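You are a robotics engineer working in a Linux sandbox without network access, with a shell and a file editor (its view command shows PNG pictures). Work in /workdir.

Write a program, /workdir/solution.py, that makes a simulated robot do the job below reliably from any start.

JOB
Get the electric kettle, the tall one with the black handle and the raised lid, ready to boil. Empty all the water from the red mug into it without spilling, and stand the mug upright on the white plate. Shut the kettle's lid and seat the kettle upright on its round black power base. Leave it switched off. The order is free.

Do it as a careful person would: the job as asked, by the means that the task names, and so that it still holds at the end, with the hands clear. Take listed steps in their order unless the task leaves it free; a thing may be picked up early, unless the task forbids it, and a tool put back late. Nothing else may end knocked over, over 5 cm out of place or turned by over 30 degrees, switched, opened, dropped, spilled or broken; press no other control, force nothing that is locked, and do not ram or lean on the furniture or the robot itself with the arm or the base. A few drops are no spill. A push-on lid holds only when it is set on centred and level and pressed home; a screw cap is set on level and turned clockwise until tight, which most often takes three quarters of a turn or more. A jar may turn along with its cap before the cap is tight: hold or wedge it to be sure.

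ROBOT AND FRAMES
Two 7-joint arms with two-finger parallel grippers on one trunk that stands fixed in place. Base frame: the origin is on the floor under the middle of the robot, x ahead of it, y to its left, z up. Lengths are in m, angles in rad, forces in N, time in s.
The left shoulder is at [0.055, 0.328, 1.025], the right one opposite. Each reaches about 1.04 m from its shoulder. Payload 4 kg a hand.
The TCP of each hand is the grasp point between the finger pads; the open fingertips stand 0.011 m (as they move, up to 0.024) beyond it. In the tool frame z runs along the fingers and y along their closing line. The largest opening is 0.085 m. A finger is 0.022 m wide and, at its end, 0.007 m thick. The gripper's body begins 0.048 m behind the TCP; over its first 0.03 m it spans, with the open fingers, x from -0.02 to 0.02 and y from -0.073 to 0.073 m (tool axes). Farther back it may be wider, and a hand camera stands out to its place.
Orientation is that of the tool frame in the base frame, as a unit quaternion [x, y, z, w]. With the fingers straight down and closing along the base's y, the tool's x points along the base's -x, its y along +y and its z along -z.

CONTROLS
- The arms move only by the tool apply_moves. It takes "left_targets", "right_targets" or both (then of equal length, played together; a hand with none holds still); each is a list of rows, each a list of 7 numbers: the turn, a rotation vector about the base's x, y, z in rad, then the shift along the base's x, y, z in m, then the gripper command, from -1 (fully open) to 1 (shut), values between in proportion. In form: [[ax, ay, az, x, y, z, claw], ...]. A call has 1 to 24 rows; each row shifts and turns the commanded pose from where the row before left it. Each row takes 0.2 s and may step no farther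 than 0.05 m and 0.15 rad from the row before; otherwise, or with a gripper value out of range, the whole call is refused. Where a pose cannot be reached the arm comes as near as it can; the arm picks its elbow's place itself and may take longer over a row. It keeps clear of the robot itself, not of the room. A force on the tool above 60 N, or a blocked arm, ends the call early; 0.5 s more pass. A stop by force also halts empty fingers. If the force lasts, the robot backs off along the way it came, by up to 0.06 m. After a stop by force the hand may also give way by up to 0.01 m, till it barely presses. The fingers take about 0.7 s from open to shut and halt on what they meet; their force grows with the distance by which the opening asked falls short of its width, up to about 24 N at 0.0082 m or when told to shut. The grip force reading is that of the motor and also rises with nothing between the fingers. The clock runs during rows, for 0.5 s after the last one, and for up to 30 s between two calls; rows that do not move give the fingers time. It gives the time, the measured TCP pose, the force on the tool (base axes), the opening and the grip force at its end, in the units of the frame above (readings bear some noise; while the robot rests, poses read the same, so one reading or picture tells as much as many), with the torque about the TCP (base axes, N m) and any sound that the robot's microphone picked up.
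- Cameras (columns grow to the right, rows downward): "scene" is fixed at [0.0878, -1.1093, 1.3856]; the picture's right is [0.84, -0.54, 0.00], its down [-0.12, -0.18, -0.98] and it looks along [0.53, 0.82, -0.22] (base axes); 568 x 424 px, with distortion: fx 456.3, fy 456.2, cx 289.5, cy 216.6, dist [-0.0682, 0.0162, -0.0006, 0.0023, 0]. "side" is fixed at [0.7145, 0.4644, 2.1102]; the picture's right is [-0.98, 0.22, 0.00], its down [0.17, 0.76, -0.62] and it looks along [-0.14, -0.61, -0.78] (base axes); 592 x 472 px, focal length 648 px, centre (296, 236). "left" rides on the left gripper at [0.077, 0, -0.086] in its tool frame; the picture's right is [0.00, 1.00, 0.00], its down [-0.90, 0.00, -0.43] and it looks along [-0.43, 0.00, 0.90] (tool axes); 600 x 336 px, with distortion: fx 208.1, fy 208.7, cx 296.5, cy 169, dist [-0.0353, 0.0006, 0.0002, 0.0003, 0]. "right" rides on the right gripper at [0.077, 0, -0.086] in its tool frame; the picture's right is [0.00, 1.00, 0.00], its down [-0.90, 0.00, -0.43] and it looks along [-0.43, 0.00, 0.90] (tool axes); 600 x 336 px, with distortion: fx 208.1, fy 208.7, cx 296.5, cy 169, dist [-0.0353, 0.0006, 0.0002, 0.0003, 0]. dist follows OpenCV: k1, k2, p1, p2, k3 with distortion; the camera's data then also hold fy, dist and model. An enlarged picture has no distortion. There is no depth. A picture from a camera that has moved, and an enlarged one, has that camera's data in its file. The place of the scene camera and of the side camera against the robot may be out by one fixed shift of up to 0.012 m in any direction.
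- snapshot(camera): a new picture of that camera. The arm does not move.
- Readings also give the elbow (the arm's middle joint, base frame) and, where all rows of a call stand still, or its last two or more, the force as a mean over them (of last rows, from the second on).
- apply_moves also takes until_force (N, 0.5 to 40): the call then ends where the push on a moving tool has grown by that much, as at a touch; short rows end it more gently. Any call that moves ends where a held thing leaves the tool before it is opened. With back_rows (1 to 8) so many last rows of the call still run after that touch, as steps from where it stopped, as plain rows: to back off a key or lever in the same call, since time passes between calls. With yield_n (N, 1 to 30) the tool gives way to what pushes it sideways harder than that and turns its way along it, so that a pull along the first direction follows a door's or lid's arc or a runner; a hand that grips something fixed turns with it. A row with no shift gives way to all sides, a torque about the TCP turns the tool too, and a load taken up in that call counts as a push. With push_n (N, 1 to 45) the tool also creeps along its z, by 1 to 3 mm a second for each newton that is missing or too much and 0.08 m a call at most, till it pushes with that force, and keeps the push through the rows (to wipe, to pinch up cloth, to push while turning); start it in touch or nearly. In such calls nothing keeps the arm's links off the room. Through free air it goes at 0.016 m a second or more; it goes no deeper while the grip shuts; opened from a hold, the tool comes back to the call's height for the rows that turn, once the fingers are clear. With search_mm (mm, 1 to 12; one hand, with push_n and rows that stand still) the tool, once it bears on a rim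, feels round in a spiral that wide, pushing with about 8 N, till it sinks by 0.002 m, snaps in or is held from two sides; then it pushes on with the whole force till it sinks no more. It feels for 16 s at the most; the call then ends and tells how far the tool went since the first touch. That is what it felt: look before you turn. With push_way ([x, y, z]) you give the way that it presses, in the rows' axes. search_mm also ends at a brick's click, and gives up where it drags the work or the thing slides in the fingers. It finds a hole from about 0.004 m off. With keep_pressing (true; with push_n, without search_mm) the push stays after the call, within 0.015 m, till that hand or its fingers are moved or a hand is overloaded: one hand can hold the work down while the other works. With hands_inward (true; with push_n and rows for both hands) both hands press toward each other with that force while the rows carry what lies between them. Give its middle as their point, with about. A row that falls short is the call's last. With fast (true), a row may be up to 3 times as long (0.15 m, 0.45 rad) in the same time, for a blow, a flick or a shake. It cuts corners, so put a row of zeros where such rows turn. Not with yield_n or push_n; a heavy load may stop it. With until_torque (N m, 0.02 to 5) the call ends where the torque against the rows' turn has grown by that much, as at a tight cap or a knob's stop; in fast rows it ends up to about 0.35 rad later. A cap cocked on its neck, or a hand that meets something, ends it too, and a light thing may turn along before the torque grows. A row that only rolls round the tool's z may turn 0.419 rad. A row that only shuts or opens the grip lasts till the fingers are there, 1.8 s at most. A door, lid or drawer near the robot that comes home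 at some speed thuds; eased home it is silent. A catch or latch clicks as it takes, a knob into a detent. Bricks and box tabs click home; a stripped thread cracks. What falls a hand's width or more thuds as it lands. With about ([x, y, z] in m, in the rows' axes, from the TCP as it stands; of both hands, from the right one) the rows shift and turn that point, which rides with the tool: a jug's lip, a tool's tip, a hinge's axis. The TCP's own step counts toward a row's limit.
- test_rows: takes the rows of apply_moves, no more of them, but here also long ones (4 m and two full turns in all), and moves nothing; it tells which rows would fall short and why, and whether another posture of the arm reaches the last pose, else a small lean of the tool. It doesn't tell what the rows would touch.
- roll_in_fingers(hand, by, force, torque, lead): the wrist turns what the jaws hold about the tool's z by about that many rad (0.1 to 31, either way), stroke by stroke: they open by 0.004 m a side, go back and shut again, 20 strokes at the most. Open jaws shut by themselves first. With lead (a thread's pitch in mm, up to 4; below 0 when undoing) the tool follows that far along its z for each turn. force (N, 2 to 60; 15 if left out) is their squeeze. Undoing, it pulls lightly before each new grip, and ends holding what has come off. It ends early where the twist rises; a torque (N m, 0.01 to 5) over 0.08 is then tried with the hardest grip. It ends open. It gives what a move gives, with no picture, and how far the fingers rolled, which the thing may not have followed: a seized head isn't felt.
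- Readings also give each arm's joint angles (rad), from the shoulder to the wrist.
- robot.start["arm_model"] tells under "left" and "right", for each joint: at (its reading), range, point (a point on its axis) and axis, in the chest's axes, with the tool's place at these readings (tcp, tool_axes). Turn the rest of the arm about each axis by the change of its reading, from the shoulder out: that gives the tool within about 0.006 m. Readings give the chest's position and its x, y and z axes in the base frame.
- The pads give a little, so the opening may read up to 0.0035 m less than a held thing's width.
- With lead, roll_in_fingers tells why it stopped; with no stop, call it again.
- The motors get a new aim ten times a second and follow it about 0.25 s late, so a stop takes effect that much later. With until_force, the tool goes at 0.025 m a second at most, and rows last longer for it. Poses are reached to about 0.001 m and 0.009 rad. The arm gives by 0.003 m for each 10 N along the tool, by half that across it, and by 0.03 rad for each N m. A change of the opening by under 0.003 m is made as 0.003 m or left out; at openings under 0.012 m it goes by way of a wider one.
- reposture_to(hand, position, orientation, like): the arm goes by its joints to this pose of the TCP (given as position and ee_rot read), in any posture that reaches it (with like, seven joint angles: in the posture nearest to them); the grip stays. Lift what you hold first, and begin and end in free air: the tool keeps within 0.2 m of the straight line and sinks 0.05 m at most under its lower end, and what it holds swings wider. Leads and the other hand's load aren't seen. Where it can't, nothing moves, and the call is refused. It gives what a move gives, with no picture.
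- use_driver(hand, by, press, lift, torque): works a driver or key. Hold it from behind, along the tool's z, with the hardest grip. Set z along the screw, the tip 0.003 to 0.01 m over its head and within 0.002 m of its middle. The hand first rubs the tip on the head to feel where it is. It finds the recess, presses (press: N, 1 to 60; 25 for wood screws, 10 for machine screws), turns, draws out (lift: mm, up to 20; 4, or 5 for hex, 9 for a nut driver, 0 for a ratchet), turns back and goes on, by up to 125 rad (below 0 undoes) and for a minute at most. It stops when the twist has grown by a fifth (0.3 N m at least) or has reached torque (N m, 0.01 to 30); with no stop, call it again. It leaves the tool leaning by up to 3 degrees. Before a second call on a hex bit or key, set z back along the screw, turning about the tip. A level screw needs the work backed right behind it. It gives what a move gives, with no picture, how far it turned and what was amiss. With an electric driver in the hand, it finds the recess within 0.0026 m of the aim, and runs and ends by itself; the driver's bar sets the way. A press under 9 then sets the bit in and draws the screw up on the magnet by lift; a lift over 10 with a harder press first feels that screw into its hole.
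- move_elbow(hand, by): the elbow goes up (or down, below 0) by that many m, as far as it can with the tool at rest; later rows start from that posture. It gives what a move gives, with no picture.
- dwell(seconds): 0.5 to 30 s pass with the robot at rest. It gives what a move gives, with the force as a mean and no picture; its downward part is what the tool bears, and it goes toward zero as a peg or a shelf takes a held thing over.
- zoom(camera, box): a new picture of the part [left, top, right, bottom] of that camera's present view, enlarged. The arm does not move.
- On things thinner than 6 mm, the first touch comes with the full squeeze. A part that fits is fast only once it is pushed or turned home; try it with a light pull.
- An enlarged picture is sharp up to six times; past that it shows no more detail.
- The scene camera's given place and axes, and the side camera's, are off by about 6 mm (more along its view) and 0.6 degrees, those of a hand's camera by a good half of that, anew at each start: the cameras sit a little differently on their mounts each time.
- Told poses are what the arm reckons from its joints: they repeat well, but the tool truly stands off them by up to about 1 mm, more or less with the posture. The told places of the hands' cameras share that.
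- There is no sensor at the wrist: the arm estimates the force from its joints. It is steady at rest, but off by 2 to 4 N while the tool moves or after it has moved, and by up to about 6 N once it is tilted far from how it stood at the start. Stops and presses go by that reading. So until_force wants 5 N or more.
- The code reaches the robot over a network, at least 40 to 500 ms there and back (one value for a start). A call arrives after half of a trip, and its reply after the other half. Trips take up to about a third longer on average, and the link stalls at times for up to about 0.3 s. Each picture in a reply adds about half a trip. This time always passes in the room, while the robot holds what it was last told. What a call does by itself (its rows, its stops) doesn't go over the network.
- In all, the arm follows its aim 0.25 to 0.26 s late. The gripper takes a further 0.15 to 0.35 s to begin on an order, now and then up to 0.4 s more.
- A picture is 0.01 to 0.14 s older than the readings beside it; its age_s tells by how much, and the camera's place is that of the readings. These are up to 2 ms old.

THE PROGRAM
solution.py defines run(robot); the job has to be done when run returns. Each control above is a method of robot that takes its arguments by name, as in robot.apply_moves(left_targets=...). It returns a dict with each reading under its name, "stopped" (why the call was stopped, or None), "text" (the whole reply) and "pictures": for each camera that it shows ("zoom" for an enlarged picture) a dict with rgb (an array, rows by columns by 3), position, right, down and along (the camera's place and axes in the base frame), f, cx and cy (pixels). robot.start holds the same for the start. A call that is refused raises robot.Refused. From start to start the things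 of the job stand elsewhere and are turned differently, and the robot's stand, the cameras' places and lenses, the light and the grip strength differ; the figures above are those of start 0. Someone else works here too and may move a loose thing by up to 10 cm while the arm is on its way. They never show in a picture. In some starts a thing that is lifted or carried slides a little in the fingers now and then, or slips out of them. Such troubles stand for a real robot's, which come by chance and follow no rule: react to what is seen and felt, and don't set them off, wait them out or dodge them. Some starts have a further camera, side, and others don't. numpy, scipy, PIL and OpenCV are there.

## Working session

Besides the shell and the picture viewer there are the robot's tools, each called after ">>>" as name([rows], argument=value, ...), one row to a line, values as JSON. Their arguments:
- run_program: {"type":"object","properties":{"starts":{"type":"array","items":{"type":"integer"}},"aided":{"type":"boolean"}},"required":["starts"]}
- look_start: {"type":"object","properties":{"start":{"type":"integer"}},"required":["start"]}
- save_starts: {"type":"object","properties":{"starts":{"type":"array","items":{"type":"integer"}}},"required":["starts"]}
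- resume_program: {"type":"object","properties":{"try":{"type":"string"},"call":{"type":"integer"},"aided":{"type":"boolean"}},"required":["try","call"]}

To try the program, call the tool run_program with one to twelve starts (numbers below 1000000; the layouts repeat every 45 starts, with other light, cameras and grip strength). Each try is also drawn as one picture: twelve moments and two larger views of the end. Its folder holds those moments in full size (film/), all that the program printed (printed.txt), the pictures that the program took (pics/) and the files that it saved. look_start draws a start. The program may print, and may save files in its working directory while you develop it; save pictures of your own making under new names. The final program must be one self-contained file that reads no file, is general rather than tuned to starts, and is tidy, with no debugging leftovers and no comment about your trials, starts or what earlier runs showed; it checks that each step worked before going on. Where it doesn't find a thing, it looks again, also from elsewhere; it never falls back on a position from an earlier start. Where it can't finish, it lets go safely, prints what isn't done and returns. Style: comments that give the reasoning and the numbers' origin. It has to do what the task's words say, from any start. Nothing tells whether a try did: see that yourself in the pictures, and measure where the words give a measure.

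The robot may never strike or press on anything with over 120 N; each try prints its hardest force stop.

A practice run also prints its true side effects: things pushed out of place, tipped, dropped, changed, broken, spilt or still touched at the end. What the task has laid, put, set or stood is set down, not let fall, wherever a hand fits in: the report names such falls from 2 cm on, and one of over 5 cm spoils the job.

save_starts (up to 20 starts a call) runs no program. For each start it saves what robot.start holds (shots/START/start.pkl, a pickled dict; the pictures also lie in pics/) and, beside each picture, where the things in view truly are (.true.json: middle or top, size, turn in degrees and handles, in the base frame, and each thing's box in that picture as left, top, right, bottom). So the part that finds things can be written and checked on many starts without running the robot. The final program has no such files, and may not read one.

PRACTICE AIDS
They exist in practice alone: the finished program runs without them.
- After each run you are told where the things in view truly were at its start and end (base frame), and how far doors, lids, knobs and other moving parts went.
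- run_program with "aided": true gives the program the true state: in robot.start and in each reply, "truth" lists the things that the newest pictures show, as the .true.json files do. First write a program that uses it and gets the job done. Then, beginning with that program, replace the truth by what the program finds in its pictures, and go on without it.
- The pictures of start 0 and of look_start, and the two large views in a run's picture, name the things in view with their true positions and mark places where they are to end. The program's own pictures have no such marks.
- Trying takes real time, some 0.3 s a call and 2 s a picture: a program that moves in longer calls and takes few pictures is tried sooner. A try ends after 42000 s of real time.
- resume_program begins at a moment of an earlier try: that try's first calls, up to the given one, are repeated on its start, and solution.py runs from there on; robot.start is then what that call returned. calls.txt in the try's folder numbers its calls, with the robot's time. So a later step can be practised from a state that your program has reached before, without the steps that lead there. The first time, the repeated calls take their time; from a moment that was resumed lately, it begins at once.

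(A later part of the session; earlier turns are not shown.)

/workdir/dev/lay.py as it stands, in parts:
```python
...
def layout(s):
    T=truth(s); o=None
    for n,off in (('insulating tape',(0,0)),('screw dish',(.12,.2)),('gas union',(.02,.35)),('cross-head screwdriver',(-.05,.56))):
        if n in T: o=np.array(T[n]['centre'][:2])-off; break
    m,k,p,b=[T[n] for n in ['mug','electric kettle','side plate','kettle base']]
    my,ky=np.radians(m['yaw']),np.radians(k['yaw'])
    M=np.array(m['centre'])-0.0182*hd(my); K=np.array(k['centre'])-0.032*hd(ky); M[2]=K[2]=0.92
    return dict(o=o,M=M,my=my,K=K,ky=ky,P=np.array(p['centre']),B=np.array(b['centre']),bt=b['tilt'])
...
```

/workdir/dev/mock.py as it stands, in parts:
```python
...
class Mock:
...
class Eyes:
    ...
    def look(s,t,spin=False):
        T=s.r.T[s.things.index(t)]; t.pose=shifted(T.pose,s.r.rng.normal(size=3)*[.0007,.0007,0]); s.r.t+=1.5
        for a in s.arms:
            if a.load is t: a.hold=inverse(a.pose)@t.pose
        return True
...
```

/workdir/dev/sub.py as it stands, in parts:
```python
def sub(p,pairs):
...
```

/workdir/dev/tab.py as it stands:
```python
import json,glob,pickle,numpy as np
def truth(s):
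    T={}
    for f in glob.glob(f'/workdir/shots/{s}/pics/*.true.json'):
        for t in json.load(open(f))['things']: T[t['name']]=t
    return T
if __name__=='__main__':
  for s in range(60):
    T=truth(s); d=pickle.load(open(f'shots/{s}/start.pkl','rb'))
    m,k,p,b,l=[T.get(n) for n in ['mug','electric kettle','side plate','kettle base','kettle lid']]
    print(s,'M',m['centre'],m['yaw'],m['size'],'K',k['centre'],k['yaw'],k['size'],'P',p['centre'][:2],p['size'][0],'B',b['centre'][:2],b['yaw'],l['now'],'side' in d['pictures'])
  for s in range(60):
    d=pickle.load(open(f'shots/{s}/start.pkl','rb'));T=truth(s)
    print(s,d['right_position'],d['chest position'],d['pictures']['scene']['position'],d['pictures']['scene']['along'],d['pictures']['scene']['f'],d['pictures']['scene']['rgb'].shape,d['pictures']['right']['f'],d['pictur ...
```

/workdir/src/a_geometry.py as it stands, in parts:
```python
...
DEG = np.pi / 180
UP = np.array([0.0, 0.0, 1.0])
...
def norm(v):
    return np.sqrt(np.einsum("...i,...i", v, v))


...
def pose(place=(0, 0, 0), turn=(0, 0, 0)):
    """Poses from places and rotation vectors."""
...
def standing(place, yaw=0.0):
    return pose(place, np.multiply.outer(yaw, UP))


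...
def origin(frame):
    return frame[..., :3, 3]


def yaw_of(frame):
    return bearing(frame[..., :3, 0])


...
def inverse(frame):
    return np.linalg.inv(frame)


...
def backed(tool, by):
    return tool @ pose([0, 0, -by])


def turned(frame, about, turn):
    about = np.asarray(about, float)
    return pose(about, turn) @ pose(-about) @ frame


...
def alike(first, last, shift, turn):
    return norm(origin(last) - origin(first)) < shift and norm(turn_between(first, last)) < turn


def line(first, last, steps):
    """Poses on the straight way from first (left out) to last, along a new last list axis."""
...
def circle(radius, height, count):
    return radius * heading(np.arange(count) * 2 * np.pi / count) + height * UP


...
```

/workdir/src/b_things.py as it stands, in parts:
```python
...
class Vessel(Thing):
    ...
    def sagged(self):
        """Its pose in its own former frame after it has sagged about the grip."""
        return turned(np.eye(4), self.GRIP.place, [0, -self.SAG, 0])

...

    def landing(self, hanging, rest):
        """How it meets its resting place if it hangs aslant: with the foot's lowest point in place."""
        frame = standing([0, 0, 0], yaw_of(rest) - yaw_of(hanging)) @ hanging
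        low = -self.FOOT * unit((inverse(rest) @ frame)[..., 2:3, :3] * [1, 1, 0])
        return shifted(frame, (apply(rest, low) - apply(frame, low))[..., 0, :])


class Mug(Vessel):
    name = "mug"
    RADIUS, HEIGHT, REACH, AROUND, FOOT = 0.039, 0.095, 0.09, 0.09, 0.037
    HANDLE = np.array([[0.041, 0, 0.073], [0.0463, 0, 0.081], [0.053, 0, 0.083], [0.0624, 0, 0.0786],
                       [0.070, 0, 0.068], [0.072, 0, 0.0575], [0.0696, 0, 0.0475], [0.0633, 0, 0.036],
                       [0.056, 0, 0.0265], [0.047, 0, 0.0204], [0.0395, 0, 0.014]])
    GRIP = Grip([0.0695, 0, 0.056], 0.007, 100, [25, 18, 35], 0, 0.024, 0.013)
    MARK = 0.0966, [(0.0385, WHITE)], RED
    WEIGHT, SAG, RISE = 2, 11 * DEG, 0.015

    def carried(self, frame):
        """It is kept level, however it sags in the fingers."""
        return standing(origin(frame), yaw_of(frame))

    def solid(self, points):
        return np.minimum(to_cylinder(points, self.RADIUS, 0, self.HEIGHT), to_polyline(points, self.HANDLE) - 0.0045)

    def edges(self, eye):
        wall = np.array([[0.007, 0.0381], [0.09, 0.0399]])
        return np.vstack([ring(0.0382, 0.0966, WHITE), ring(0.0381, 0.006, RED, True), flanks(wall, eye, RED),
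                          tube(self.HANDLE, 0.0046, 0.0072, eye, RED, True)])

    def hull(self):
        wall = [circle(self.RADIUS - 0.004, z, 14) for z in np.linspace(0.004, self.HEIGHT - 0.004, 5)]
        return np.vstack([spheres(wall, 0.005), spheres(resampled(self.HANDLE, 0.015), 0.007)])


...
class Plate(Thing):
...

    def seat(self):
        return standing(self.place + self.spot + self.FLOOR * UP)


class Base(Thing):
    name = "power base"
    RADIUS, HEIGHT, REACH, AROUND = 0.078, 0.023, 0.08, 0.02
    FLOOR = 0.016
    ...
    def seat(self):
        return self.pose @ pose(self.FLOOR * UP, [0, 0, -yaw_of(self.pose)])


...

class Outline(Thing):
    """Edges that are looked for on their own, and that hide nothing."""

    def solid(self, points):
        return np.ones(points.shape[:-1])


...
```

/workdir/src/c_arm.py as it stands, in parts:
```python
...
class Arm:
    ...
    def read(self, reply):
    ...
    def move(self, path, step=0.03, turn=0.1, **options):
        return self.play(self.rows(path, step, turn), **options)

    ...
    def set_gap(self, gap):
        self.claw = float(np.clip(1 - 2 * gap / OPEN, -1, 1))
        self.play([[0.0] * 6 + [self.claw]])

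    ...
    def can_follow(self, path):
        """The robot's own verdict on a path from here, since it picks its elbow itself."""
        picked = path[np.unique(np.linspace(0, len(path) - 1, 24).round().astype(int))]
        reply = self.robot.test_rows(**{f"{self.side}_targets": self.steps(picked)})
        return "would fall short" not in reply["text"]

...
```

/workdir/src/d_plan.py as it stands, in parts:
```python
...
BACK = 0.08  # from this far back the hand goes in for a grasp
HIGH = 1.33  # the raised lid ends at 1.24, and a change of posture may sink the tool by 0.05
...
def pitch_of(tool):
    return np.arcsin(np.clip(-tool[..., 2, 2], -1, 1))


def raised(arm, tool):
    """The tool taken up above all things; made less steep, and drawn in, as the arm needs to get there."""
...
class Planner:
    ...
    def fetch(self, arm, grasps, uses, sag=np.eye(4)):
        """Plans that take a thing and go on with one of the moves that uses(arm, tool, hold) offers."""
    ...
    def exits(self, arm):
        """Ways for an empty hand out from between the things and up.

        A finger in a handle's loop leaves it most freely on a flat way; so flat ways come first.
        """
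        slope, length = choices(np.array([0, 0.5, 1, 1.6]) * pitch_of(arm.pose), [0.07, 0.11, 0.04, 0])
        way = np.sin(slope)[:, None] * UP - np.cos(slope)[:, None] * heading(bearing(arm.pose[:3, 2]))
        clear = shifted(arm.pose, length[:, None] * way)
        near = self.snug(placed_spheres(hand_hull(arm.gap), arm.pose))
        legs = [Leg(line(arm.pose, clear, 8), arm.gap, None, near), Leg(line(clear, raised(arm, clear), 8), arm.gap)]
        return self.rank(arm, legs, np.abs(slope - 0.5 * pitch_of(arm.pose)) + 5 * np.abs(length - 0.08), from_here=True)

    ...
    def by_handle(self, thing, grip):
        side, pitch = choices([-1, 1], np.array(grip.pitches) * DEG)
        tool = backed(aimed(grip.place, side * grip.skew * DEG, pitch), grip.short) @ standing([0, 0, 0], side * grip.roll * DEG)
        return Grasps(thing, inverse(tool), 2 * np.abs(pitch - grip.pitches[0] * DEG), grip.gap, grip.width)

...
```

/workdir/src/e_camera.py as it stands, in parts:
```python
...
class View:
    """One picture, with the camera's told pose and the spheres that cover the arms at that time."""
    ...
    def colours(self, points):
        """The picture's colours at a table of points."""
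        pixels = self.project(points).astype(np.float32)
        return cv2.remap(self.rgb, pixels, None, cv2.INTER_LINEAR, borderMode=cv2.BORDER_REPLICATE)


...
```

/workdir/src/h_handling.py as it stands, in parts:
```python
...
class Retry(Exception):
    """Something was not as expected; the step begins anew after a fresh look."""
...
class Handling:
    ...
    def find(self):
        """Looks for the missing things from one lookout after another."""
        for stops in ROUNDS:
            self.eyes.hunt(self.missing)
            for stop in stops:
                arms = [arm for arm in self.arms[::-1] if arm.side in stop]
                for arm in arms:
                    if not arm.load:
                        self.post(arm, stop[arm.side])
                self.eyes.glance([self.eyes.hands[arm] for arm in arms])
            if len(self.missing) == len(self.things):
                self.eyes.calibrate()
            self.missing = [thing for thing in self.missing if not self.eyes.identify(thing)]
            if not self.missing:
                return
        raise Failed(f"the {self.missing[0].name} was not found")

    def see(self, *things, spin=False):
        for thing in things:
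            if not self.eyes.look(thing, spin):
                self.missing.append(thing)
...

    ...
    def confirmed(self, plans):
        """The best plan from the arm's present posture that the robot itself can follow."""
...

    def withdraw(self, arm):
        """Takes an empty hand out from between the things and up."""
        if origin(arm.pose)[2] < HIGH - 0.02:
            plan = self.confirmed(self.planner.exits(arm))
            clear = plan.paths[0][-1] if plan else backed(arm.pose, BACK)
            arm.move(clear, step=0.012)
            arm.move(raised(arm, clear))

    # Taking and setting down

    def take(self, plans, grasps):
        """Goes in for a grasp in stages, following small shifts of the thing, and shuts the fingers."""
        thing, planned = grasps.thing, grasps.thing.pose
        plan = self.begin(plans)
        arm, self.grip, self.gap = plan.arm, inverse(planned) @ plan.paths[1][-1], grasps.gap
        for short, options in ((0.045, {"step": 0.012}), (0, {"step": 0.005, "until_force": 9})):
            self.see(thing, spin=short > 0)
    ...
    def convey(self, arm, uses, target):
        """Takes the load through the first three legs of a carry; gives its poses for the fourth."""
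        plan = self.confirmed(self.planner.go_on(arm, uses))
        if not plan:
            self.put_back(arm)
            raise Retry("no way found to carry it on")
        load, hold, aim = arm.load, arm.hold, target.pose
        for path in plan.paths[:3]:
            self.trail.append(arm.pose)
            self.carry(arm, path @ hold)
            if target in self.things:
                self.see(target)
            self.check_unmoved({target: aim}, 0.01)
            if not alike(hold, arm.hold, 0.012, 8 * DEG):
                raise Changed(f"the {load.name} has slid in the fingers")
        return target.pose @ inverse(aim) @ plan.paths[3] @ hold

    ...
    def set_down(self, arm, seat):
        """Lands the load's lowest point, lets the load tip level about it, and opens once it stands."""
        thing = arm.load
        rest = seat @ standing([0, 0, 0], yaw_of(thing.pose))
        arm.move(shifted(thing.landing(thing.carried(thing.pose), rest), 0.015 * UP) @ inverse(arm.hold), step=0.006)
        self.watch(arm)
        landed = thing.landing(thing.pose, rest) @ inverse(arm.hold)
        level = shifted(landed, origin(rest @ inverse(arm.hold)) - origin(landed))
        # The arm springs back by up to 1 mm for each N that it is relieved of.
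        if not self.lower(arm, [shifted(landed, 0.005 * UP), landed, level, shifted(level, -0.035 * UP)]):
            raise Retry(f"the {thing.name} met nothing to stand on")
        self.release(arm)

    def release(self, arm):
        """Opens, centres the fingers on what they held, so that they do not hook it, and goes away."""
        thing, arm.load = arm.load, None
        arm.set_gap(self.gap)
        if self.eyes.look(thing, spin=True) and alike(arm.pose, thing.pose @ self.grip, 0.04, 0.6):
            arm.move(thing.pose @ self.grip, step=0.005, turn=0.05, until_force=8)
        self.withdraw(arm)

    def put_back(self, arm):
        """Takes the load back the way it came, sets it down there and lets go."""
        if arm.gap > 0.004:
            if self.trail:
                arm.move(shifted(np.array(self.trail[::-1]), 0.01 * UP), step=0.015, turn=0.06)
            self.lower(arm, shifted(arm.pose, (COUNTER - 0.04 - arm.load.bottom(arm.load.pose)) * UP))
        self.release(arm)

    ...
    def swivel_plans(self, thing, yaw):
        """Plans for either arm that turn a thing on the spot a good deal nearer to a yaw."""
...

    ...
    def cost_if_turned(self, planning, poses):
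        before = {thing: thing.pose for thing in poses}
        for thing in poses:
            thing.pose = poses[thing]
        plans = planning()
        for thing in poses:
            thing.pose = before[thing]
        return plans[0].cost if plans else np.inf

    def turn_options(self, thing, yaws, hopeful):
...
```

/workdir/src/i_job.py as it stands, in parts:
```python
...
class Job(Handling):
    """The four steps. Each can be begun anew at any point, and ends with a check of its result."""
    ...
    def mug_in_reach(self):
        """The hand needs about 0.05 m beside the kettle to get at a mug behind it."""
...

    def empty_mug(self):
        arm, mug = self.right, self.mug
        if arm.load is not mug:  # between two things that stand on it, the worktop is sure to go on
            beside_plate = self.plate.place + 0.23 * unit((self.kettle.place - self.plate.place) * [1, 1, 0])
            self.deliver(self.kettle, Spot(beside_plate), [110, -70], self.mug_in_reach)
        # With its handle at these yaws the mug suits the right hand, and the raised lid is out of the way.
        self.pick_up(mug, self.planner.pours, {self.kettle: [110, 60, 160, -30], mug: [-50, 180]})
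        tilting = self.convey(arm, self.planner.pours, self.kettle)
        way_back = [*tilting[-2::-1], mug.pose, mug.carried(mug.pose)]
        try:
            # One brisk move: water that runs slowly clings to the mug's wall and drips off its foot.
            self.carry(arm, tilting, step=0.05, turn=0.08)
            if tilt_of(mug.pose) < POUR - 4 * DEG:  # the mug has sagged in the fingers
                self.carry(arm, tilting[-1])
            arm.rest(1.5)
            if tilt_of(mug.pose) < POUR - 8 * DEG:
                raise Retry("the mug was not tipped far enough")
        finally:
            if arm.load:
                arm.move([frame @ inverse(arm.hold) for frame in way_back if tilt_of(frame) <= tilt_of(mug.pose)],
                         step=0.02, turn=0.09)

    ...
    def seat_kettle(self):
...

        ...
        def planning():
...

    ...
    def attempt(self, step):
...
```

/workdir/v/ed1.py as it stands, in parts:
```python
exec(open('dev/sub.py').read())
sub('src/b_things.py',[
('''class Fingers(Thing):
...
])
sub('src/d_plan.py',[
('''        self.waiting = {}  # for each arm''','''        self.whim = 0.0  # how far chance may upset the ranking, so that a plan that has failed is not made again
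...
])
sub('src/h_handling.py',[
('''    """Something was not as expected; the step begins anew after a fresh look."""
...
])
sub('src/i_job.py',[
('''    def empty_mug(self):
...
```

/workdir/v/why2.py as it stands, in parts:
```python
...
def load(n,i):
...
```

```bash
cd /workdir && cat dev/wrap.py dev/mock.py dev/mk.sh dev/build.sh dev/sub.py dev/show.py
```

```text
# ======== dev only
import pickle, sys, traceback, time as _time
NAMES = {'mug': 'mug', 'kettle': 'electric kettle', 'plate': 'side plate', 'power base': 'kettle base'}
MID = {'mug': [.0182, 0, .0475], 'kettle': [.032, 0, .111], 'plate': [0, 0, .01], 'power base': [0, 0, .0115]}
np.set_printoptions(precision=3, suppress=True, linewidth=200)
class Spy:
    def __init__(s, robot):
        s.r = robot; s.start = robot.start; s.Refused = robot.Refused; s.T = {}; s.n = 0; s.t = 0; s.pics = 0; s.fresh = set(); s.lines = []
        s.take(robot.start, 'start')
    def take(s, r, name):
        s.t = r.get('time', s.t)
        for t in r.get('truth', []): s.T[t['name']] = t; s.fresh.add(t['name'])
        if name not in ('zoom', 'snapshot', 'start'):
            for l in r['text'].split('\n'):
                if l and not l.startswith(('time', 'left_', 'right_', 'chest', 'truth', 'right joints', 'left joints')) and 'would reach' not in l and 'every row' not in l and 'as much as was asked' not in l:
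                    say('    >', name[:4], l[:170])
        return r
    def __getattr__(s, name):
        def call(**k):
            s.n += 1; s.pics += name in ('zoom', 'snapshot')
            try: return s.take(getattr(s.r, name)(**k), name)
            except s.Refused as e: say('    REFUSED', name, str(e)[:150]); raise
        return call
SPY = JOB = None; LOG = []; VIEWS = {}
def say(*a): print('%5.0f [%d/%d]' % (SPY.t, SPY.n, SPY.pics) if SPY else '', *a, flush=True)
def err(t):
    T = SPY.T.get(NAMES[t.name])
    if T is None or t.pose is None: return ''
    d = (apply(t.pose, np.array([MID[t.name]]))[0] - T['centre']) * 1000
    return 'e(%.0f %.0f %.0f)' % tuple(d) + (' y%.0f/%.0f' % (yaw_of(t.pose) / DEG, T['yaw']) if t.HANDLE is not None else '') + ' t%.0f/%d' % (tilt_of(t.pose) / DEG, T['tilt']) + ('' if NAMES[t.name] in SPY.fresh else ' old')
def state():
    return dict(things={t.name: t.pose for t in JOB.things}, lid=JOB.kettle.lid, errors={c.name: c.error for c in JOB.eyes.cameras},
                arms={a.side: (a.pose, a.angles, a.gap, a.load and a.load.name, a.hold) for a in JOB.arms})
_vinit = View.__init__
def vinit(s, camera, picture, blockers):
    _vinit(s, camera, picture, blockers); s.number = SPY.pics
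    if len(blockers): VIEWS[SPY.pics] = (camera.name, blockers.astype(np.float32))
View.__init__ = vinit
_agree = agreement; LAST = [0, 0]
def agreement(scans):
    LAST[:] = _agree(scans); return tuple(LAST)
def logged(name):
    f = getattr(Eyes, name)
    def g(s, *a, **k):
        e = dict(what=name, thing=a[0].name if a and isinstance(a[0], Thing) else None, first=SPY.pics + 1, before=state(), call=SPY.n); SPY.fresh = set(); c = _time.process_time()
        out = f(s, *a, **k)
        e.update(last=SPY.pics, after=state(), out=out, T={k: v for k, v in SPY.T.items() if 'kettle' in k or k in NAMES.values()}); LOG.append(e)
        if e['thing']:
            held = [x for x in JOB.arms if x.load is a[0]]
            extra = ' HELD gap%.4f F%s' % (held[0].gap, held[0].force.round(0)) if held else ''
            if held and a[0] is JOB.kettle: extra += ' tq%.2f z%.3f' % (held[0].chain.strain(held[0].angles[None], 17, a[0].place)[0], a[0].bottom(a[0].pose) - COUNTER)
            say('  ', name, a[0].name, 'ok' if out else 'NOT SEEN', 'a%.2f/%d' % tuple(LAST), err(a[0]), extra, '%.1fs' % (_time.process_time() - c), '#%d' % (len(LOG) - 1))
        elif name == 'lid_raised': say('   lid', out, SPY.T.get('kettle lid', {}).get('now'), '#%d' % (len(LOG) - 1))
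        elif name == 'calibrate': say('   trusted', [c.name for c in s.trusted()])
        return out
    setattr(Eyes, name, g)
for n in ('look', 'identify', 'lid_raised', 'glance', 'calibrate'): logged(n)
def told(name):
    f = getattr(Job, name)
    def g(s, *a, **k):
        say(name, *[x.name if isinstance(x, Thing) else x.side if isinstance(x, Arm) else '' for x in a], *(['F', a[0].force.round(0), 'gap', a[0].gap] if a and isinstance(a[0], Arm) else []))
        if name == 'begin' and a[0]:
            p = a[0][0]; z = p.paths[1][-1][:3, 2]; say('   plan %s cost %.1f az %.0f pitch %.0f' % (p.arm.side, p.cost, bearing(z) / DEG, np.arcsin(-z[2]) / DEG))
        out = f(s, *a, **k)
        if name == 'find': say('   spot', s.plate.spot)
        if name == 'stands_on': o = inverse(a[1].seat()) @ a[0].pose; say('   on seat', origin(o), 'tilt %.1f' % (tilt_of(o) / DEG), out)
        if name == 'convey':
            say('   end pose: tilt %.0f yaw %.0f' % (tilt_of(out[-1]) / DEG, yaw_of(out[0]) / DEG), origin(out[-1]) - a[2].place, 'q', a[0].angles.round(1))
        return out
    setattr(Job, name, g)
for n in ('find', 'empty_mug', 'place_mug', 'shut_lid', 'seat_kettle', 'swivel', 'begin', 'lift', 'convey', 'set_down', 'release', 'put_back', 'stands_on'):
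    _name = n; told(n); getattr(Job, n).__name__ = n
_rinit = Retry.__init__
Retry.__init__ = lambda s, m: (say('RETRY', m, JOB.right.force.round(0), JOB.right.gap), _rinit(s, m))[1]
_jinit = Job.__init__
def jinit(s, robot):
    global JOB; JOB = s; _jinit(s, robot)
Job.__init__ = jinit
_run = run
def run(robot):
    global SPY
    real = sys.stdout; sys.stdout = open('out.txt', 'w')
    try:
        SPY = Spy(robot); _run(SPY)
    except Exception: traceback.print_exc(file=sys.stdout)
    finally:
        say('end'); pickle.dump((LOG, VIEWS), open('log.pkl', 'wb')); sys.stdout.close(); sys.stdout = real
import sys,pickle,time,glob,os,traceback
os.environ.setdefault('OMP_NUM_THREADS','1'); os.environ.setdefault('OPENBLAS_NUM_THREADS','1')
sys.path.insert(0,'/workdir/dev')
exec(compile(''.join(open(f).read() for f in sorted(glob.glob('/workdir/src/*.py'))),'/workdir/solution.py','exec'))
from lay import layout
np.set_printoptions(precision=3,suppress=True,linewidth=170)
class Refused(Exception): pass
class Mock:
    Refused=Refused
    def __init__(s,n,seed=0,jit=0,move=False):
        s.start=pickle.load(open(f'/workdir/shots/{n}/start.pkl','rb')); s.rng=np.random.default_rng(seed*100+n); L=layout(n)
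        s.T=m,k,p,b=Mug(),Kettle(),Plate(),Base(); s.m,s.k,s.p,s.b=s.T
        m.pose=standing(L['M'],L['my']+(s.rng.uniform(-3.2,3.2) if jit else 0)); k.pose=standing(L['K'],L['ky']+(s.rng.uniform(-3.2,3.2) if jit else 0)); p.pose=standing([*L['P'][:2],.92]); b.pose=standing([*L['B'][:2],.92])
        if jit:
            while s.clash(m) or s.clash(k): m.pose=standing(L['M'],s.rng.uniform(-3.2,3.2)); k.pose=standing(L['K'],s.rng.uniform(-3.2,3.2))
        s.A={x:Arm(s,x) for x in('right','left')}; s.t=0; s.log=[]; s.held={}; s.press=0; s.latched=False; s.poured=0; s.hits={}; s.move=move; s.calls=0; s.rep=0; s.tq=0; s.ez=2; s.L=L
    def clash(s,t,room=.004):
        h=placed_spheres(t.hull(),t.pose) if t.HANDLE is not None else spheres(t.place+circle(t.RADIUS-.005,.01,24),.005)
        return any((o.distance(h[:,:3])-h[:,3]).min()<room for o in s.T if o is not t)
    def reply(s,text='',stopped=None):
        r=dict(text=text,stopped=stopped,time=s.t); s.calls+=1
        for x,a in s.A.items():
            r.update({x+'_position':origin(a.pose),x+'_ee_rot':Rotation.from_matrix(a.pose[:3,:3]).as_quat(),x+'_joint angles':a.angles,x+'_ft_force':[0,0,s.press-(s.held[x][0].WEIGHT if x in s.held and s.held[x][0].bottom(s.held[x][0].pose)>s.floor(s.held[x][0])+.001 else 0)],x+'_finger_gap':a.gap})
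        return r
    def floor(s,t):
        for d in (s.p,s.b):
            if norm((t.place-d.place)[:2])<d.RADIUS-.02: return origin(d.seat())[2]
        return COUNTER
    def check(s,x):
        a=s.A[x]; s.ez=min(s.ez,a.chain.links(a.angles)[4,2]); h=a.hull(); ld=s.held.get(x)
        for t in s.T:
            if ld and ld[0] is t: continue
            d=(t.distance(h[:,:3])-h[:,3]).min()
            if d<-.002 and not (t is s.k and a.gap<.002): s.hit('hand-'+t.name,d)
            if ld:
                g=placed_spheres(ld[0].hull(),ld[0].pose); d=(t.distance(g[:,:3])-g[:,3]).min()
                if d<-.001 and not (t in(s.p,s.b) and s.floor(ld[0])>COUNTER): s.hit(ld[0].name+'-'+t.name,d)
    def hit(s,w,d): w=w+'@'+s.stage; s.hits[w]=min(s.hits.get(w,0),round(d*1000))
    def disturb(s):
        t=s.T[s.rng.integers(4)]
        if any(h[0] is t for h in s.held.values()) or (t is s.p and s.floor(s.m)>COUNTER) or (t is s.b and s.floor(s.k)>COUNTER): return
        old=t.pose; o=s.L['o']
        for _ in range(50):
            t.pose=shifted(old,s.rng.uniform(.04,.1)*heading(s.rng.uniform(0,6.3)))
            if not s.clash(t,.01) and o[0]-.15+t.RADIUS*.8<t.place[0]<o[0]+.44-t.RADIUS and s.floor(t)==(COUNTER if t.HANDLE is not None else s.floor(t)) and all((t.distance(a.hull()[:,:3])-a.hull()[:,3]).min()>.05 for a in s.A.values()):
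                s.move=False; s.log.append('MOVED '+t.name); return
        t.pose=old
    def apply_moves(s,until_force=None,**k):
        (key,rows),=k.items(); x=key.split('_')[0]; a=s.A[x]; cmd=a.pose; text=''; s.t+=.7; assert 1<=len(rows)<=24
        if s.move and s.t>25 and s.rng.random()<.06: s.disturb()
        for r in rows:
            r=np.array(r); assert norm(r[:3])<=.15 and norm(r[3:6])<=.05,r
            s.t+=max(.2,norm(r[3:6])/.025 if until_force else 0); new=shifted(turned(cmd,origin(cmd),r[:3]),r[3:6]); gap=(1-r[6])/2*OPEN
            tip=apply(new,np.array([[0,0,fingertip(0)]]))[0]
            if a.gap<.002 and s.k.lid>.5 and s.k.distance(tip[None])[0]<.004 and tip[2]>1.15: s.k.lid=3*DEG
            knob=apply(s.k.pose@s.k.lid_frame(),Kettle.KNOB[None])[0]
            if a.gap<.002 and s.k.lid<.5 and norm((tip-knob)[:2])<.015 and tip[2]<knob[2]+.004 and r[5]<0:
                if until_force: return s.reply('','force')
                s.press+=4
                if s.press>20 and not s.latched: s.latched=True; text+='\nheard: click'; s.k.lid=0
                continue
            if r[5]>0: s.press=0
            cmd=new; q,e=a.chain.solve(a.angles[None],cmd,8); a.angles=q[0]; a.pose=cmd if e[0]<.004 else a.chain.forward(q)[0][0]
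            if x not in s.held and gap<a.gap-.003 and gap<.001:
                for t in (s.m,s.k):
                    if to_polyline(apply(inverse(t.pose),origin(a.pose)[None]),t.HANDLE)[0]<.014: s.held[x]=[t,inverse(a.pose)@t.pose,s.rng.uniform(2,20 if t is s.m else 7)*DEG,0]; a.gap=t.GRIP.width if t is s.m or abs((a.pose[:3,1])[2])>.25 else .026
                if x not in s.held and norm((origin(a.pose)-s.m.place)[:2])<.01 and a.pose[2,3]<1.02: s.held[x]=[s.m,inverse(a.pose)@s.m.pose,0,0]; a.gap=.078
            if x in s.held and gap>a.gap:
                t=s.held.pop(x)[0]; fall=t.bottom(t.pose)-s.floor(t)
                if fall>.004 or tilt_of(t.pose)>.1: s.log.append('FALL %s %.3f %.0f'%(t.name,fall,tilt_of(t.pose)/DEG))
                t.pose=standing([*t.place[:2],s.floor(t)],yaw_of(t.pose))
            if x not in s.held: a.gap=gap
            else:
                H=s.held[x]; t=H[0]
                def at(sag):
                    f=a.pose@H[1]; return turned(f,origin(a.pose),-sag*f[:3,1])
                while H[3]<H[2] and t.bottom(at(H[3]+.005))>s.floor(t): H[3]+=.005
                while H[3]>0 and t.bottom(at(H[3]))<s.floor(t) and tilt_of(at(H[3]-.005))<tilt_of(at(H[3])): H[3]-=.005
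                t.pose=at(H[3])
                if t is s.k and t.bottom(t.pose)>s.floor(t)+.005: s.tq=max(s.tq,a.chain.strain(a.angles[None],17,apply(t.pose,np.array([[.01,0,.08]])))[0])
                if t is s.m:
                    lip=apply(t.pose,circle(.039,.095,36)); lip=lip[lip[:,2].argmin()]; over=norm((lip-s.k.place)[:2])
                    if tilt_of(t.pose)>max(s.poured,25*DEG):
                        s.poured=tilt_of(t.pose)
                        if over>.035: s.log.append('SPILL %.3f %.0f'%(over,s.poured/DEG))
                if t.bottom(t.pose)<s.floor(t)-.002:
                    if until_force: return s.reply('','force')
                    s.hit('floor',t.bottom(t.pose)-s.floor(t))
            s.check(x)
        return s.reply(text)
    def dwell(s,seconds): s.t+=seconds; return s.reply()
    def test_rows(s,**k):
        (key,rows),=k.items(); a=s.A[key.split('_')[0]]; cmd=a.pose; P=[]; assert len(rows)<=24
        for r in rows: cmd=shifted(turned(cmd,origin(cmd),r[:3]),r[3:6]); P.append(cmd)
        q=a.angles[None]
        for g in P:
            q,e=a.chain.solve(q,g,12)
            if e[0]>.004: return s.reply('would fall short')
        return s.reply()
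    def reposture_to(s,hand,position,orientation,like):
        a=s.A[hand]; g=pose(position,Rotation.from_quat(orientation).as_rotvec()); q,e=a.chain.solve(np.array(like)[None],g,30); s.t+=8; s.rep+=1
        if e[0]>.004: raise Refused()
        a.angles,a.pose=q[0],g; return s.reply()
class Eyes:
    def __init__(s,robot,arms,things): s.r,s.arms,s.things=robot,arms,things; s.hands={a:a for a in arms}
    def hunt(s,t): pass
    def glance(s,c): s.r.t+=3
    def calibrate(s): s.r.t+=8
    def identify(s,t): return s.look(t)
    def look(s,t,spin=False):
        T=s.r.T[s.things.index(t)]; t.pose=shifted(T.pose,s.r.rng.normal(size=3)*[.0007,.0007,0]); s.r.t+=1.5
        for a in s.arms:
            if a.load is t: a.hold=inverse(a.pose)@t.pose
        return True
    def lid_raised(s): s.things[1].lid=Kettle.RAISED if s.r.k.lid>.5 else 0; return s.things[1].lid>0
def wrapped(cls,name,r):
    f=getattr(cls,name)
    def g(s,*a,**k):
        old=R.stage; R.stage=name
        if name=='swivel': y=yaw_of(a[0].pose)
        try:
            out=f(s,*a,**k)
            if name=='swivel': R.log.append('%s:%s %d>%d'%(a[1][0].arm.side[0],a[0].name[:3],y/DEG,yaw_of(a[0].pose)/DEG))
            if name=='arranged': R.log.append('c%.1f'%out[0].cost if out else 'c-')
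            return out
        finally: R.stage=old
    setattr(cls,name,g)
for n in ('swivel','arranged','take','lift','convey','set_down','release','withdraw','travel','empty_mug','shut_lid','put_back'): wrapped(Job,n,None)
_init=Retry.__init__
Retry.__init__=lambda s,m:(R.log.append('RETRY(%s)'%m),_init(s,m))[1]
if __name__=='__main__':
  seed=int(sys.argv[2]) if len(sys.argv)>2 else 0
  for n in eval(sys.argv[1]):
    R=Mock(n,seed,jit=seed>0,move=seed>1); R.stage=''; t0=time.time(); my,ky=yaw_of(R.m.pose)/DEG,yaw_of(R.k.pose)/DEG
    import io,contextlib; o=io.StringIO()
    try:
        with contextlib.redirect_stdout(o): run(R)
    except Exception: print(traceback.format_exc()[-700:])
    ok=R.latched and R.poured>100*DEG and norm((R.m.place-R.p.place)[:2])<.03 and norm((R.k.place-R.b.place)[:2])<.008
    print('%2d %s m%d k%d t%.0f+%.0f rep%d d%.2f tq%.2f ez%.2f'%(n,'ok ' if ok else 'BAD',my,ky,R.t,time.time()-t0,R.rep,norm((R.b.place-R.A['right'].chain.shoulder)[:2]),R.tq,R.ez),' '.join(R.log),R.hits or '','' if ok else o.getvalue().strip(),flush=True)
#!/bin/bash
cd /workdir; dev/build.sh
(timeout 560 python3 dev/mock.py "$1[::2]" $2 > v/o1.txt 2>&1 & timeout 560 python3 dev/mock.py "$1[1::2]" $2 > v/o2.txt 2>&1; wait); cat v/o1.txt v/o2.txt | cut -c1-${3:-420}
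#!/bin/bash
# usage: build.sh [extra dev files...]   -> solution.py
cd /workdir; cat src/*.py "$@" > solution.py; python3 -m py_compile solution.py
def sub(p,pairs):
    s=open(p).read()
    for a,b in pairs:
        if isinstance(a,tuple):
            i=s.index(a[0]); j=s.index(a[1],i) if a[1] else len(s); s=s[:i]+b+s[j:]
        else:
            assert s.count(a)==1,(p,a,s.count(a)); s=s.replace(a,b)
    open(p,'w').write(s)
import sys,re,glob
# usage: show.py RUN [from_time] [to_time] [all]
f=glob.glob(f'/workdir/runs/{sys.argv[1]}/out.txt')[0]; a=float(sys.argv[2]) if len(sys.argv)>2 else 0; b=float(sys.argv[3]) if len(sys.argv)>3 else 1e9; mode=sys.argv[4] if len(sys.argv)>4 else ''
for l in open(f):
    l=l.rstrip(); m=re.match(r' *(\d+) \[',l)
    if m and not a<=int(m.group(1))<=b: continue
    e=re.search(r'e\((\S+) (\S+) (\S+)\)',l)
    if mode!='all' and e and ' ok ' in l and max(abs(float(x)) for x in e.groups())<4 and not ('HELD' in l and mode=='held'): continue
    if mode!='all' and re.search(r'\] (begin|stands_on|find|convey)',l): continue
    l=re.sub(r' +',' ',l).replace('; the commanded pose is now the measured one','').replace('look ','').replace('HELD ','').replace('stopped in row','row'); l=re.sub(r' \d+\.\ds',"",l)
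    print(l[:140])
```

```bash
cd /workdir && cat > v/e1.py <<'EOF'
exec(open('dev/sub.py').read())
sub('src/b_things.py',[
(('    def landing(self','class Mug'),'''    def landing(self, hanging, rest):
        """How it is to meet its resting place: square to it but for the sag of its nose, which lands first."""
        frame = standing([0, 0, 0], yaw_of(rest) - yaw_of(hanging)) @ hanging
        dip = np.minimum((inverse(rest) @ frame)[..., 0, 2], 0)
        return rest @ turned(np.eye(4), [-self.FOOT, 0, 0], np.multiply.outer(dip, [0, 1, 0]))


'''),
(('''    def seat(self):
        return self.pose @ pose(self.FLOOR''','class Outline'),'''    def seat(self):
        """A base that lies aslant on its cord is pressed about half flat by the kettle."""
        top = self.pose @ pose(self.FLOOR * UP, [0, 0, -yaw_of(self.pose)])
        return line(standing(origin(top)), top, 2)[0]


'''),
])
sub('src/d_plan.py',[
('np.array([0, 0.5, 1, 1.6]) * pitch_of(arm.pose), [0.07, 0.11, 0.04, 0])','np.array([0, 0.5, 1]) * pitch_of(arm.pose), [0, 0.05, BACK, 0.11, 0.15, 0.2])'),
('5 * np.abs(length - 0.08)','5 * np.abs(length - BACK)'),
])
sub('src/h_handling.py',[
(('    def withdraw(self','    # Taking and setting'),'''    def back_out(self, arm):
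        """Takes an empty hand out from between the things; failing a plan, well back along its fingers."""
        if origin(arm.pose)[2] < HIGH - 0.02:
            plan = self.confirmed(self.planner.exits(arm))
            arm.move(plan.paths[0][-1] if plan else backed(arm.pose, 2 * BACK), step=0.012)

    def rise(self, arm):
        if origin(arm.pose)[2] < HIGH - 0.02:
            arm.move(raised(arm, arm.pose))

'''),
('''            if target in self.things:
                self.see(target)
''','''            self.see(target)
'''),
(('    def release(self','    def put_back'),'''    def release(self, arm):
        """Opens and goes away. A finger may hook the handle; so the fingers are centred on what they
        held before they back out, and the hand rises only once that is seen to have stayed behind.
        """
        thing, arm.load = arm.load, None
        arm.set_gap(self.gap)
        for tried in range(4):
            if self.eyes.look(thing, spin=True) and alike(arm.pose, thing.pose @ self.grip, 0.04, 0.6):
                arm.move(thing.pose @ self.grip, step=0.005, turn=0.05, until_force=8)
            elif tried:
                break
            self.back_out(arm)
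        self.rise(arm)

'''),
('''            if not arm.load:
                self.withdraw(arm)
''','''            if not arm.load:
                self.back_out(arm)
                self.rise(arm)
'''),
('''        self.release(arm)
        self.see(thing)
''','''        self.release(arm)
        self.see(thing, spin=True)
'''),
('''        plans = planning()
        for _ in range(5):
            least,''','''        plans = planning()
        # The power base would turn along with a kettle that is turned on it.
        aims = {thing: yaws for thing, yaws in aims.items() if norm((thing.place - self.base.place)[:2]) > Base.RADIUS}
        for _ in range(5):
            least,'''),
])
sub('src/i_job.py',[
(('        if arm.load is not mug:  # between','        # With its handle'),'''        if arm.load is not mug and not self.mug_in_reach():
            self.seat_kettle()
'''),
('''        way_back = [''','''        if not arm.can_follow(tilting @ inverse(arm.hold)):
            raise Retry("the arm cannot tip the mug from here")
        way_back = ['''),
])
s=open('dev/mock.py').read().replace("'release','withdraw',","'release','back_out','rise',"); open('dev/mock.py','w').write(s)
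EOF
python3 v/e1.py && dev/mk.sh "[37,25,39,15,18,7]"; cat dev/replay.py
```

```text
37 BAD m94 k96 t235+30 rep2 d0.84 tq1.00 ez1.30 c2.4 c- RETRY(no way found for the arm) c- RETRY(no way found for the arm) c- RETRY(no way found for the arm) c- RETRY(no way found for the arm) c- RETRY(no way found for the arm) c- RETRY(no way found for the arm) c- RETRY(no way found for the arm) c- RETRY(no way found for the arm) c- RETRY(no way found for the arm) c- RETRY(no way found for the arm) c- RETRY(no way f
39 ok  m-89 k-89 t369+66 rep4 d0.70 tq0.91 ez1.11 r:ket -89>-10 r:mug -89>-50 c7.3 c1.4 c0.2 c2.2  
18 ok  m49 k9 t381+22 rep4 d0.78 tq0.92 ez1.27 r:mug 49>-49 c2.6 l:ket 9>109 c0.9 c0.4 c1.5  
25 ok  m88 k-88 t288+22 rep2 d0.74 tq0.90 ez1.35 c2.2 c0.5 c0.2 c1.8  
15 ok  m89 k123 t338+36 rep4 d0.70 tq0.80 ez1.33 r:mug 89>-50 c2.5 c0.9 c0.2 c1.4  
 7 ok  m-141 k73 t324+36 rep2 d0.67 tq0.89 ez1.33 r:mug -141>-49 c2.5 c1.4 c0.2 c0.0  
import sys,pickle,time,glob,os,json
os.environ.setdefault('OMP_NUM_THREADS','1')
exec(compile(''.join(open(f).read() for f in sorted(glob.glob('/workdir/src/*.py'))),'/workdir/solution.py','exec'))
from PIL import Image
np.set_printoptions(precision=3,suppress=True,linewidth=170)
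class O: pass
class Run:
    def __init__(s,name):
        s.d=d=f'/workdir/runs/{name}'; s.LOG,s.VIEWS=pickle.load(open(d+'/log.pkl','rb'))
        s.files=[f for f in sorted(glob.glob(d+'/pics/*.png'),key=lambda f:int(os.path.basename(f).split('_')[0])) if '/000_' not in f]
        n=int(name.split('start')[1]); rb=O(); rb.start=pickle.load(open('/workdir/shots/%d/start.pkl'%(n%45),'rb'))
        rb.start['pictures']={os.path.basename(f)[4:-4]:s.picture(f) for f in glob.glob(d+'/pics/000_*.png')}
        s.arms=[Arm(rb,'right'),Arm(rb,'left')]; s.things=[Mug(),Kettle(),Plate(),Base()]; s.E=Eyes(rb,s.arms,s.things); s.cams={c.name:c for c in s.E.cameras}; s.by={t.name:t for t in s.things}
    def picture(s,f):
        p=json.load(open(f[:-4]+'.json')); p['rgb']=np.array(Image.open(f).convert('RGB')); return p
    def view(s,k):
        c,b=s.VIEWS[k]; return View(s.cams[c],s.picture(s.files[k-1]),b)
    def at(s,i,when='before'):
        e=s.LOG[i]; st=e[when]
        for t in s.things: t.pose=st['things'][t.name]
        s.things[1].lid=st['lid']
        for n,x in st['errors'].items(): s.cams[n].error=x
        for a in s.arms:
            a.pose,a.angles,a.gap,ld,a.hold=st['arms'][a.side]; a.load=s.by.get(ld)
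        V=[s.view(k) for k in range(e['first'],e['last']+1)]
        s.E.close_ups=lambda t,cs,m:[(v,t) for v in V]
        return e,V
    def draw(s,V,things,out='/workdir/v/a.png',cols=3):
        ims=[]
        for v in V:
            im=v.rgb.astype(np.uint8)[...,::-1].copy()
            for t in things:
                P=visible_edges(t,s.things,origin(v.pose),v.blockers)[0]
                for p in v.project(P): cv2.circle(im,tuple(int(x) for x in p),1,(0,255,0),-1)
            c=np.zeros((480,600,3),np.uint8); c[:im.shape[0],:im.shape[1]]=im[:480,:600]; ims.append(c)
        while len(ims)%cols: ims.append(0*ims[0])
        cv2.imwrite(out,np.vstack([np.hstack(ims[i:i+cols]) for i in range(0,len(ims),cols)]))
NAMES = {'mug': 'mug', 'kettle': 'electric kettle', 'plate': 'side plate', 'power base': 'kettle base'}
MID = {'mug': [.0182, 0, .0475], 'kettle': [.032, 0, .111], 'plate': [0, 0, .01], 'power base': [0, 0, .0115]}
def err(e,t):
    T=e['T'][NAMES[t.name]]; d=(apply(t.pose,np.array([MID[t.name]]))[0]-T['centre'])*1000
    return 'e(%.0f %.0f %.0f)'%tuple(d)+(' y%.0f/%.0f'%(yaw_of(t.pose)/DEG,T['yaw']) if t.HANDLE is not None else '')+' t%.0f/%d'%(tilt_of(t.pose)/DEG,T['tilt'])
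```

```bash
cd /workdir && cat v/m37.py; python3 - <<'EOF'
import sys; sys.path.insert(0,'dev')
from lay import layout
import numpy as np
np.set_printoptions(precision=3,suppress=True)
for n in (37,25,39): print(n,layout(n))
EOF
```

```text
import sys; sys.argv=['x']
src=open('/workdir/dev/mock.py').read().split("if __name__")[0]
exec(src)
n=int(os.environ.get('N',37))
R=Mock(n,0); R.stage=''
job=Job(R)
for arm in job.arms: arm.move(raised(arm, arm.pose), step=0.04)
job.attempt(job.empty_mug)
print(R.log)
for t in job.things: print(t.name,t.place,yaw_of(t.pose)/DEG)
a=job.right; print(origin(a.pose),bearing(a.pose[:3,2])/DEG,pitch_of(a.pose)/DEG,a.angles)
P=job.planner
uses=P.deliveries(job.mug,job.plate)
idx,legs,cost=uses(a,a.pose[None],a.hold[None])
print(len(cost))
for i,l in enumerate(legs):
    c=P.weigh(a,[l],cost); print(i,np.isfinite(c).sum())
c=P.weigh(a,legs,cost); print(np.isfinite(c).sum())
pl=P.go_on(a,uses); print([round(p.cost,1) for p in pl[:5]])
37 {'o': array([ 0.65, -0.03]), 'M': array([ 0.71 , -0.212,  0.92 ]), 'my': np.float64(1.6406094968746698), 'K': array([ 0.574, -0.22 ,  0.92 ]), 'ky': np.float64(1.6755160819145565), 'P': array([ 0.612, -0.656,  0.93 ]), 'B': array([ 0.895, -0.474,  0.931]), 'bt': 0}
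25 {'o': array([0.55, 0.17]), 'M': array([ 0.461, -0.031,  0.92 ]), 'my': np.float64(1.53588974175501), 'K': array([0.602, 0.007, 0.92 ]), 'ky': np.float64(-1.53588974175501), 'P': array([ 0.521, -0.491,  0.93 ]), 'B': array([ 0.786, -0.505,  0.931]), 'bt': 0}
39 {'o': array([0.55, 0.17]), 'M': array([ 0.457, -0.073,  0.92 ]), 'my': np.float64(-1.5707963267948966), 'K': array([0.58, 0.02, 0.92]), 'ky': np.float64(-1.5707963267948966), 'P': array([ 0.509, -0.326,  0.93 ]), 'B': array([ 0.756, -0.326,  0.942]), 'bt': 10}
```

View /workdir/shots/37/pics/000_scene.png

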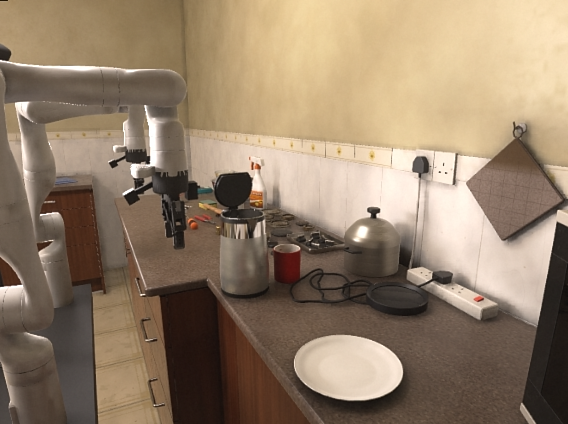

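```bash
cd /workdir && cat > v/m37b.py <<'EOF'
import sys; sys.argv=['x']
src=open('/workdir/dev/mock.py').read().split("if __name__")[0]
exec(src)
n=int(os.environ.get('N',37))
R=Mock(n,0); R.stage=''
job=Job(R)
for arm in job.arms: arm.move(raised(arm, arm.pose), step=0.04)
job.attempt(job.seat_kettle)
print(R.log)
for t in job.things: print(t.name,t.place,yaw_of(t.pose)/DEG)
P=job.planner; m=job.mug
grasps,sag=P.by_handle(m,m.GRIP),m.sagged()
planning=lambda: P.fetch(job.right,grasps,P.pours,sag)
for y in range(-180,180,30):
    print(y, round(job.cost_if_turned(planning,{m:standing(m.place,y*DEG)}),1), [round(p.cost,1) for p in job.swivel_plans(m,y*DEG)[:1]])
EOF
python3 v/m37b.py
```

```text
['c2.4']
mug [ 0.71  -0.212  0.92 ] 94.0
kettle [ 0.897 -0.474  0.936] 120.00000000000004
plate [ 0.612 -0.656  0.92 ] 0.0
power base [ 0.895 -0.475  0.92 ] 0.0
-180 inf [np.float64(1.6)]
-150 inf [np.float64(2.1)]
-120 inf [np.float64(2.6)]
-90 inf [np.float64(4.0)]
-60 inf [np.float64(2.4)]
-30 inf [np.float64(1.6)]
0 inf [np.float64(1.2)]
30 inf [np.float64(0.9)]
60 inf [np.float64(0.7)]
90 inf []
120 inf [np.float64(0.9)]
150 inf [np.float64(1.4)]
```

```bash
cd /workdir && cat > v/r37.py <<'EOF'
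import sys,pickle,glob
exec(''.join(open(f).read() for f in sorted(glob.glob('/workdir/src/*.py'))))
sys.path.insert(0,'dev'); from lay import layout
st=pickle.load(open('shots/37/start.pkl','rb')); print(list(st['pictures']))
class C: error=np.zeros(6)
ims=[]
for n in st['pictures']:
    if n in('left',): continue
    v=View(C,st['pictures'][n],None)
    x,y=np.meshgrid(np.arange(1.1,.45,-.0015),np.arange(0,-.8,-.0015),indexing='ij')
    im=v.colours(np.stack([x,y,0*x+.923],-1)).astype(np.uint8)[...,::-1].copy()
    L=layout(37)
    for p in ((L['M']+L['K']+L['P']+L['B'])/4,[.592,-.427]):
        cv2.circle(im,(int(-p[1]/.0015),int((1.1-p[0])/.0015)),45,(0,255,0),1)
    ims.append(im)
cv2.imwrite('v/a.png',np.hstack(ims))
EOF
python3 v/r37.py; python3 dev/show.py 025_start37 | head -90
```

```text
['scene', 'right', 'left', 'side']
 33 [41/32] trusted ['scene', 'right', 'left', 'side']
 33 [41/32] spot [0. 0. 0.]
 33 [41/32] empty_mug
 33 [65/56] plan right cost 2.1 az 3 pitch 22
 84 [88/72] lift right F [-2. 1. 1.] gap 0.0385
 100 [109/88] end pose: tilt 3 yaw 60 [-0. -0. 0.004] q [-0.3 0.5 -1. 1.9 1.8 1.3 -1.6]
 100 [109/88] set_down right F [ -1. 1. -11.] gap 0.0411
 112 [117/92] release right F [3. 2. 6.] gap 0.0393
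 126 [147/117] swivel kettle
 126 [147/117] plan right cost 4.0 az -33 pitch 40
 169 [169/131] release right F [2. 4. 5.] gap 0.026
 180 [181/139] plan right cost 2.4 az -6 pitch 35
 203 [202/152] lift right F [ 0. -0. 1.] gap 0.0143
 208 [210/158] put_back right F [ 0. -0. -4.] gap 0.012
 212 [211/158] release right F [ 0. -1. -2.] gap 0.012
 223 [219/161] RETRY no way found to carry it on [-0. -1. 1.] 0.0237
 223 [219/161] empty_mug
 223 [241/183] plan right cost 3.8 az -18 pitch 35
 254 [261/196] lift right F [-0. -2. 4.] gap 0.0143
 282 [298/226] kettle ok a0.57/1196 e(4 -3 0) y34/41 t0/0 #60
 282 [298/226] RETRY the kettle has moved [-2. 1. -6.] 0.012
 282 [298/226] empty_mug
 301 [324/248] RETRY the kettle has moved [ 0. 2. -6.] 0.012
 301 [324/248] empty_mug
 301 [324/248] put_back right F [ 0. 2. -6.] gap 0.012
 324 [328/248] release right F [ 2. 1. -1.] gap 0.012
 335 [336/251] RETRY no way found to carry it on [1. 2. 1.] 0.0244
 335 [336/251] empty_mug
 335 [358/273] swivel kettle
 335 [358/273] plan right cost 4.0 az -46 pitch 30
 375 [381/287] release right F [1. 4. 4.] gap 0.026
 387 [394/295] plan right cost 2.7 az -33 pitch 25
 410 [414/308] lift right F [-1. 0. 3.] gap 0.0133
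 435 [451/339] kettle ok a0.55/1330 e(4 -9 0) y17/34 t0/0 #91
 435 [451/339] RETRY the kettle has moved [-0. 1. -6.] 0.012
 435 [451/339] empty_mug
 443 [461/347] kettle ok a0.53/1249 e(4 -9 0) y17/34 t0/0 #93
 448 [470/355] kettle ok a0.53/1231 e(4 -9 0) y17/34 t0/0 #95
 455 [479/363] kettle ok a0.54/1205 e(9 -11 0) y23/51 t0/0 #97
 455 [479/363] RETRY the kettle has moved [ 1. -0. -6.] 0.012
 455 [479/363] empty_mug
 462 [488/370] kettle ok a0.54/1191 e(9 -11 0) y24/51 t0/0 #99
 466 [497/378] kettle ok a0.54/1252 e(9 -12 0) y23/51 t0/0 #101
 472 [506/386] kettle ok a0.52/1304 e(11 -13 0) y27/57 t0/0 #103
 472 [506/386] end pose: tilt 112 yaw 118 [-0.069 0.051 0.322] q [ 1.6 -1.2 0.8 1.8 0.8 0.9 -0.3]
 489 [511/388] place_mug
 504 [536/408] end pose: tilt 0 yaw 100 [-0. -0. 0.006] q [ 1.4 -1.6 1.4 2. 1.7 0.4 -0.2]
 504 [536/408] set_down right F [-2. 0. -3.] gap 0.012
 511 [541/411] release right F [ 0. -0. 2.] gap 0.012
 523 [566/431] identify mug NOT SEEN a0.09/210 e(82 -229 -324) y-2/101 t0/25 #114
 523 [566/431] mug NOT SEEN a0.09/210 e(74 -11 -317) y102/101 t0/25 #115
 523 [566/431] RETRY the mug is not to be seen [ 1. 1. -3.] 0.0255
 532 [568/431] > appl heard: thud
 532 [568/431] > appl row 6 (right hand): the held thing left the tool
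 533 [569/431] > repo heard: crash, thud
 533 [569/431] > repo stopped (right hand): the held thing left the tool
 540 [588/446] identify mug NOT SEEN a0.07/488 e(-7669 46201 61011) y0/-29 t0/134 #119
 562 [615/461] identify mug NOT SEEN a0.05/395 e(-7721 46111 61011) y-1/-29 t0/134 #123
Not done: place mug, shut lid, seat kettle (the mug was not found).
 562 [615/461] end
```

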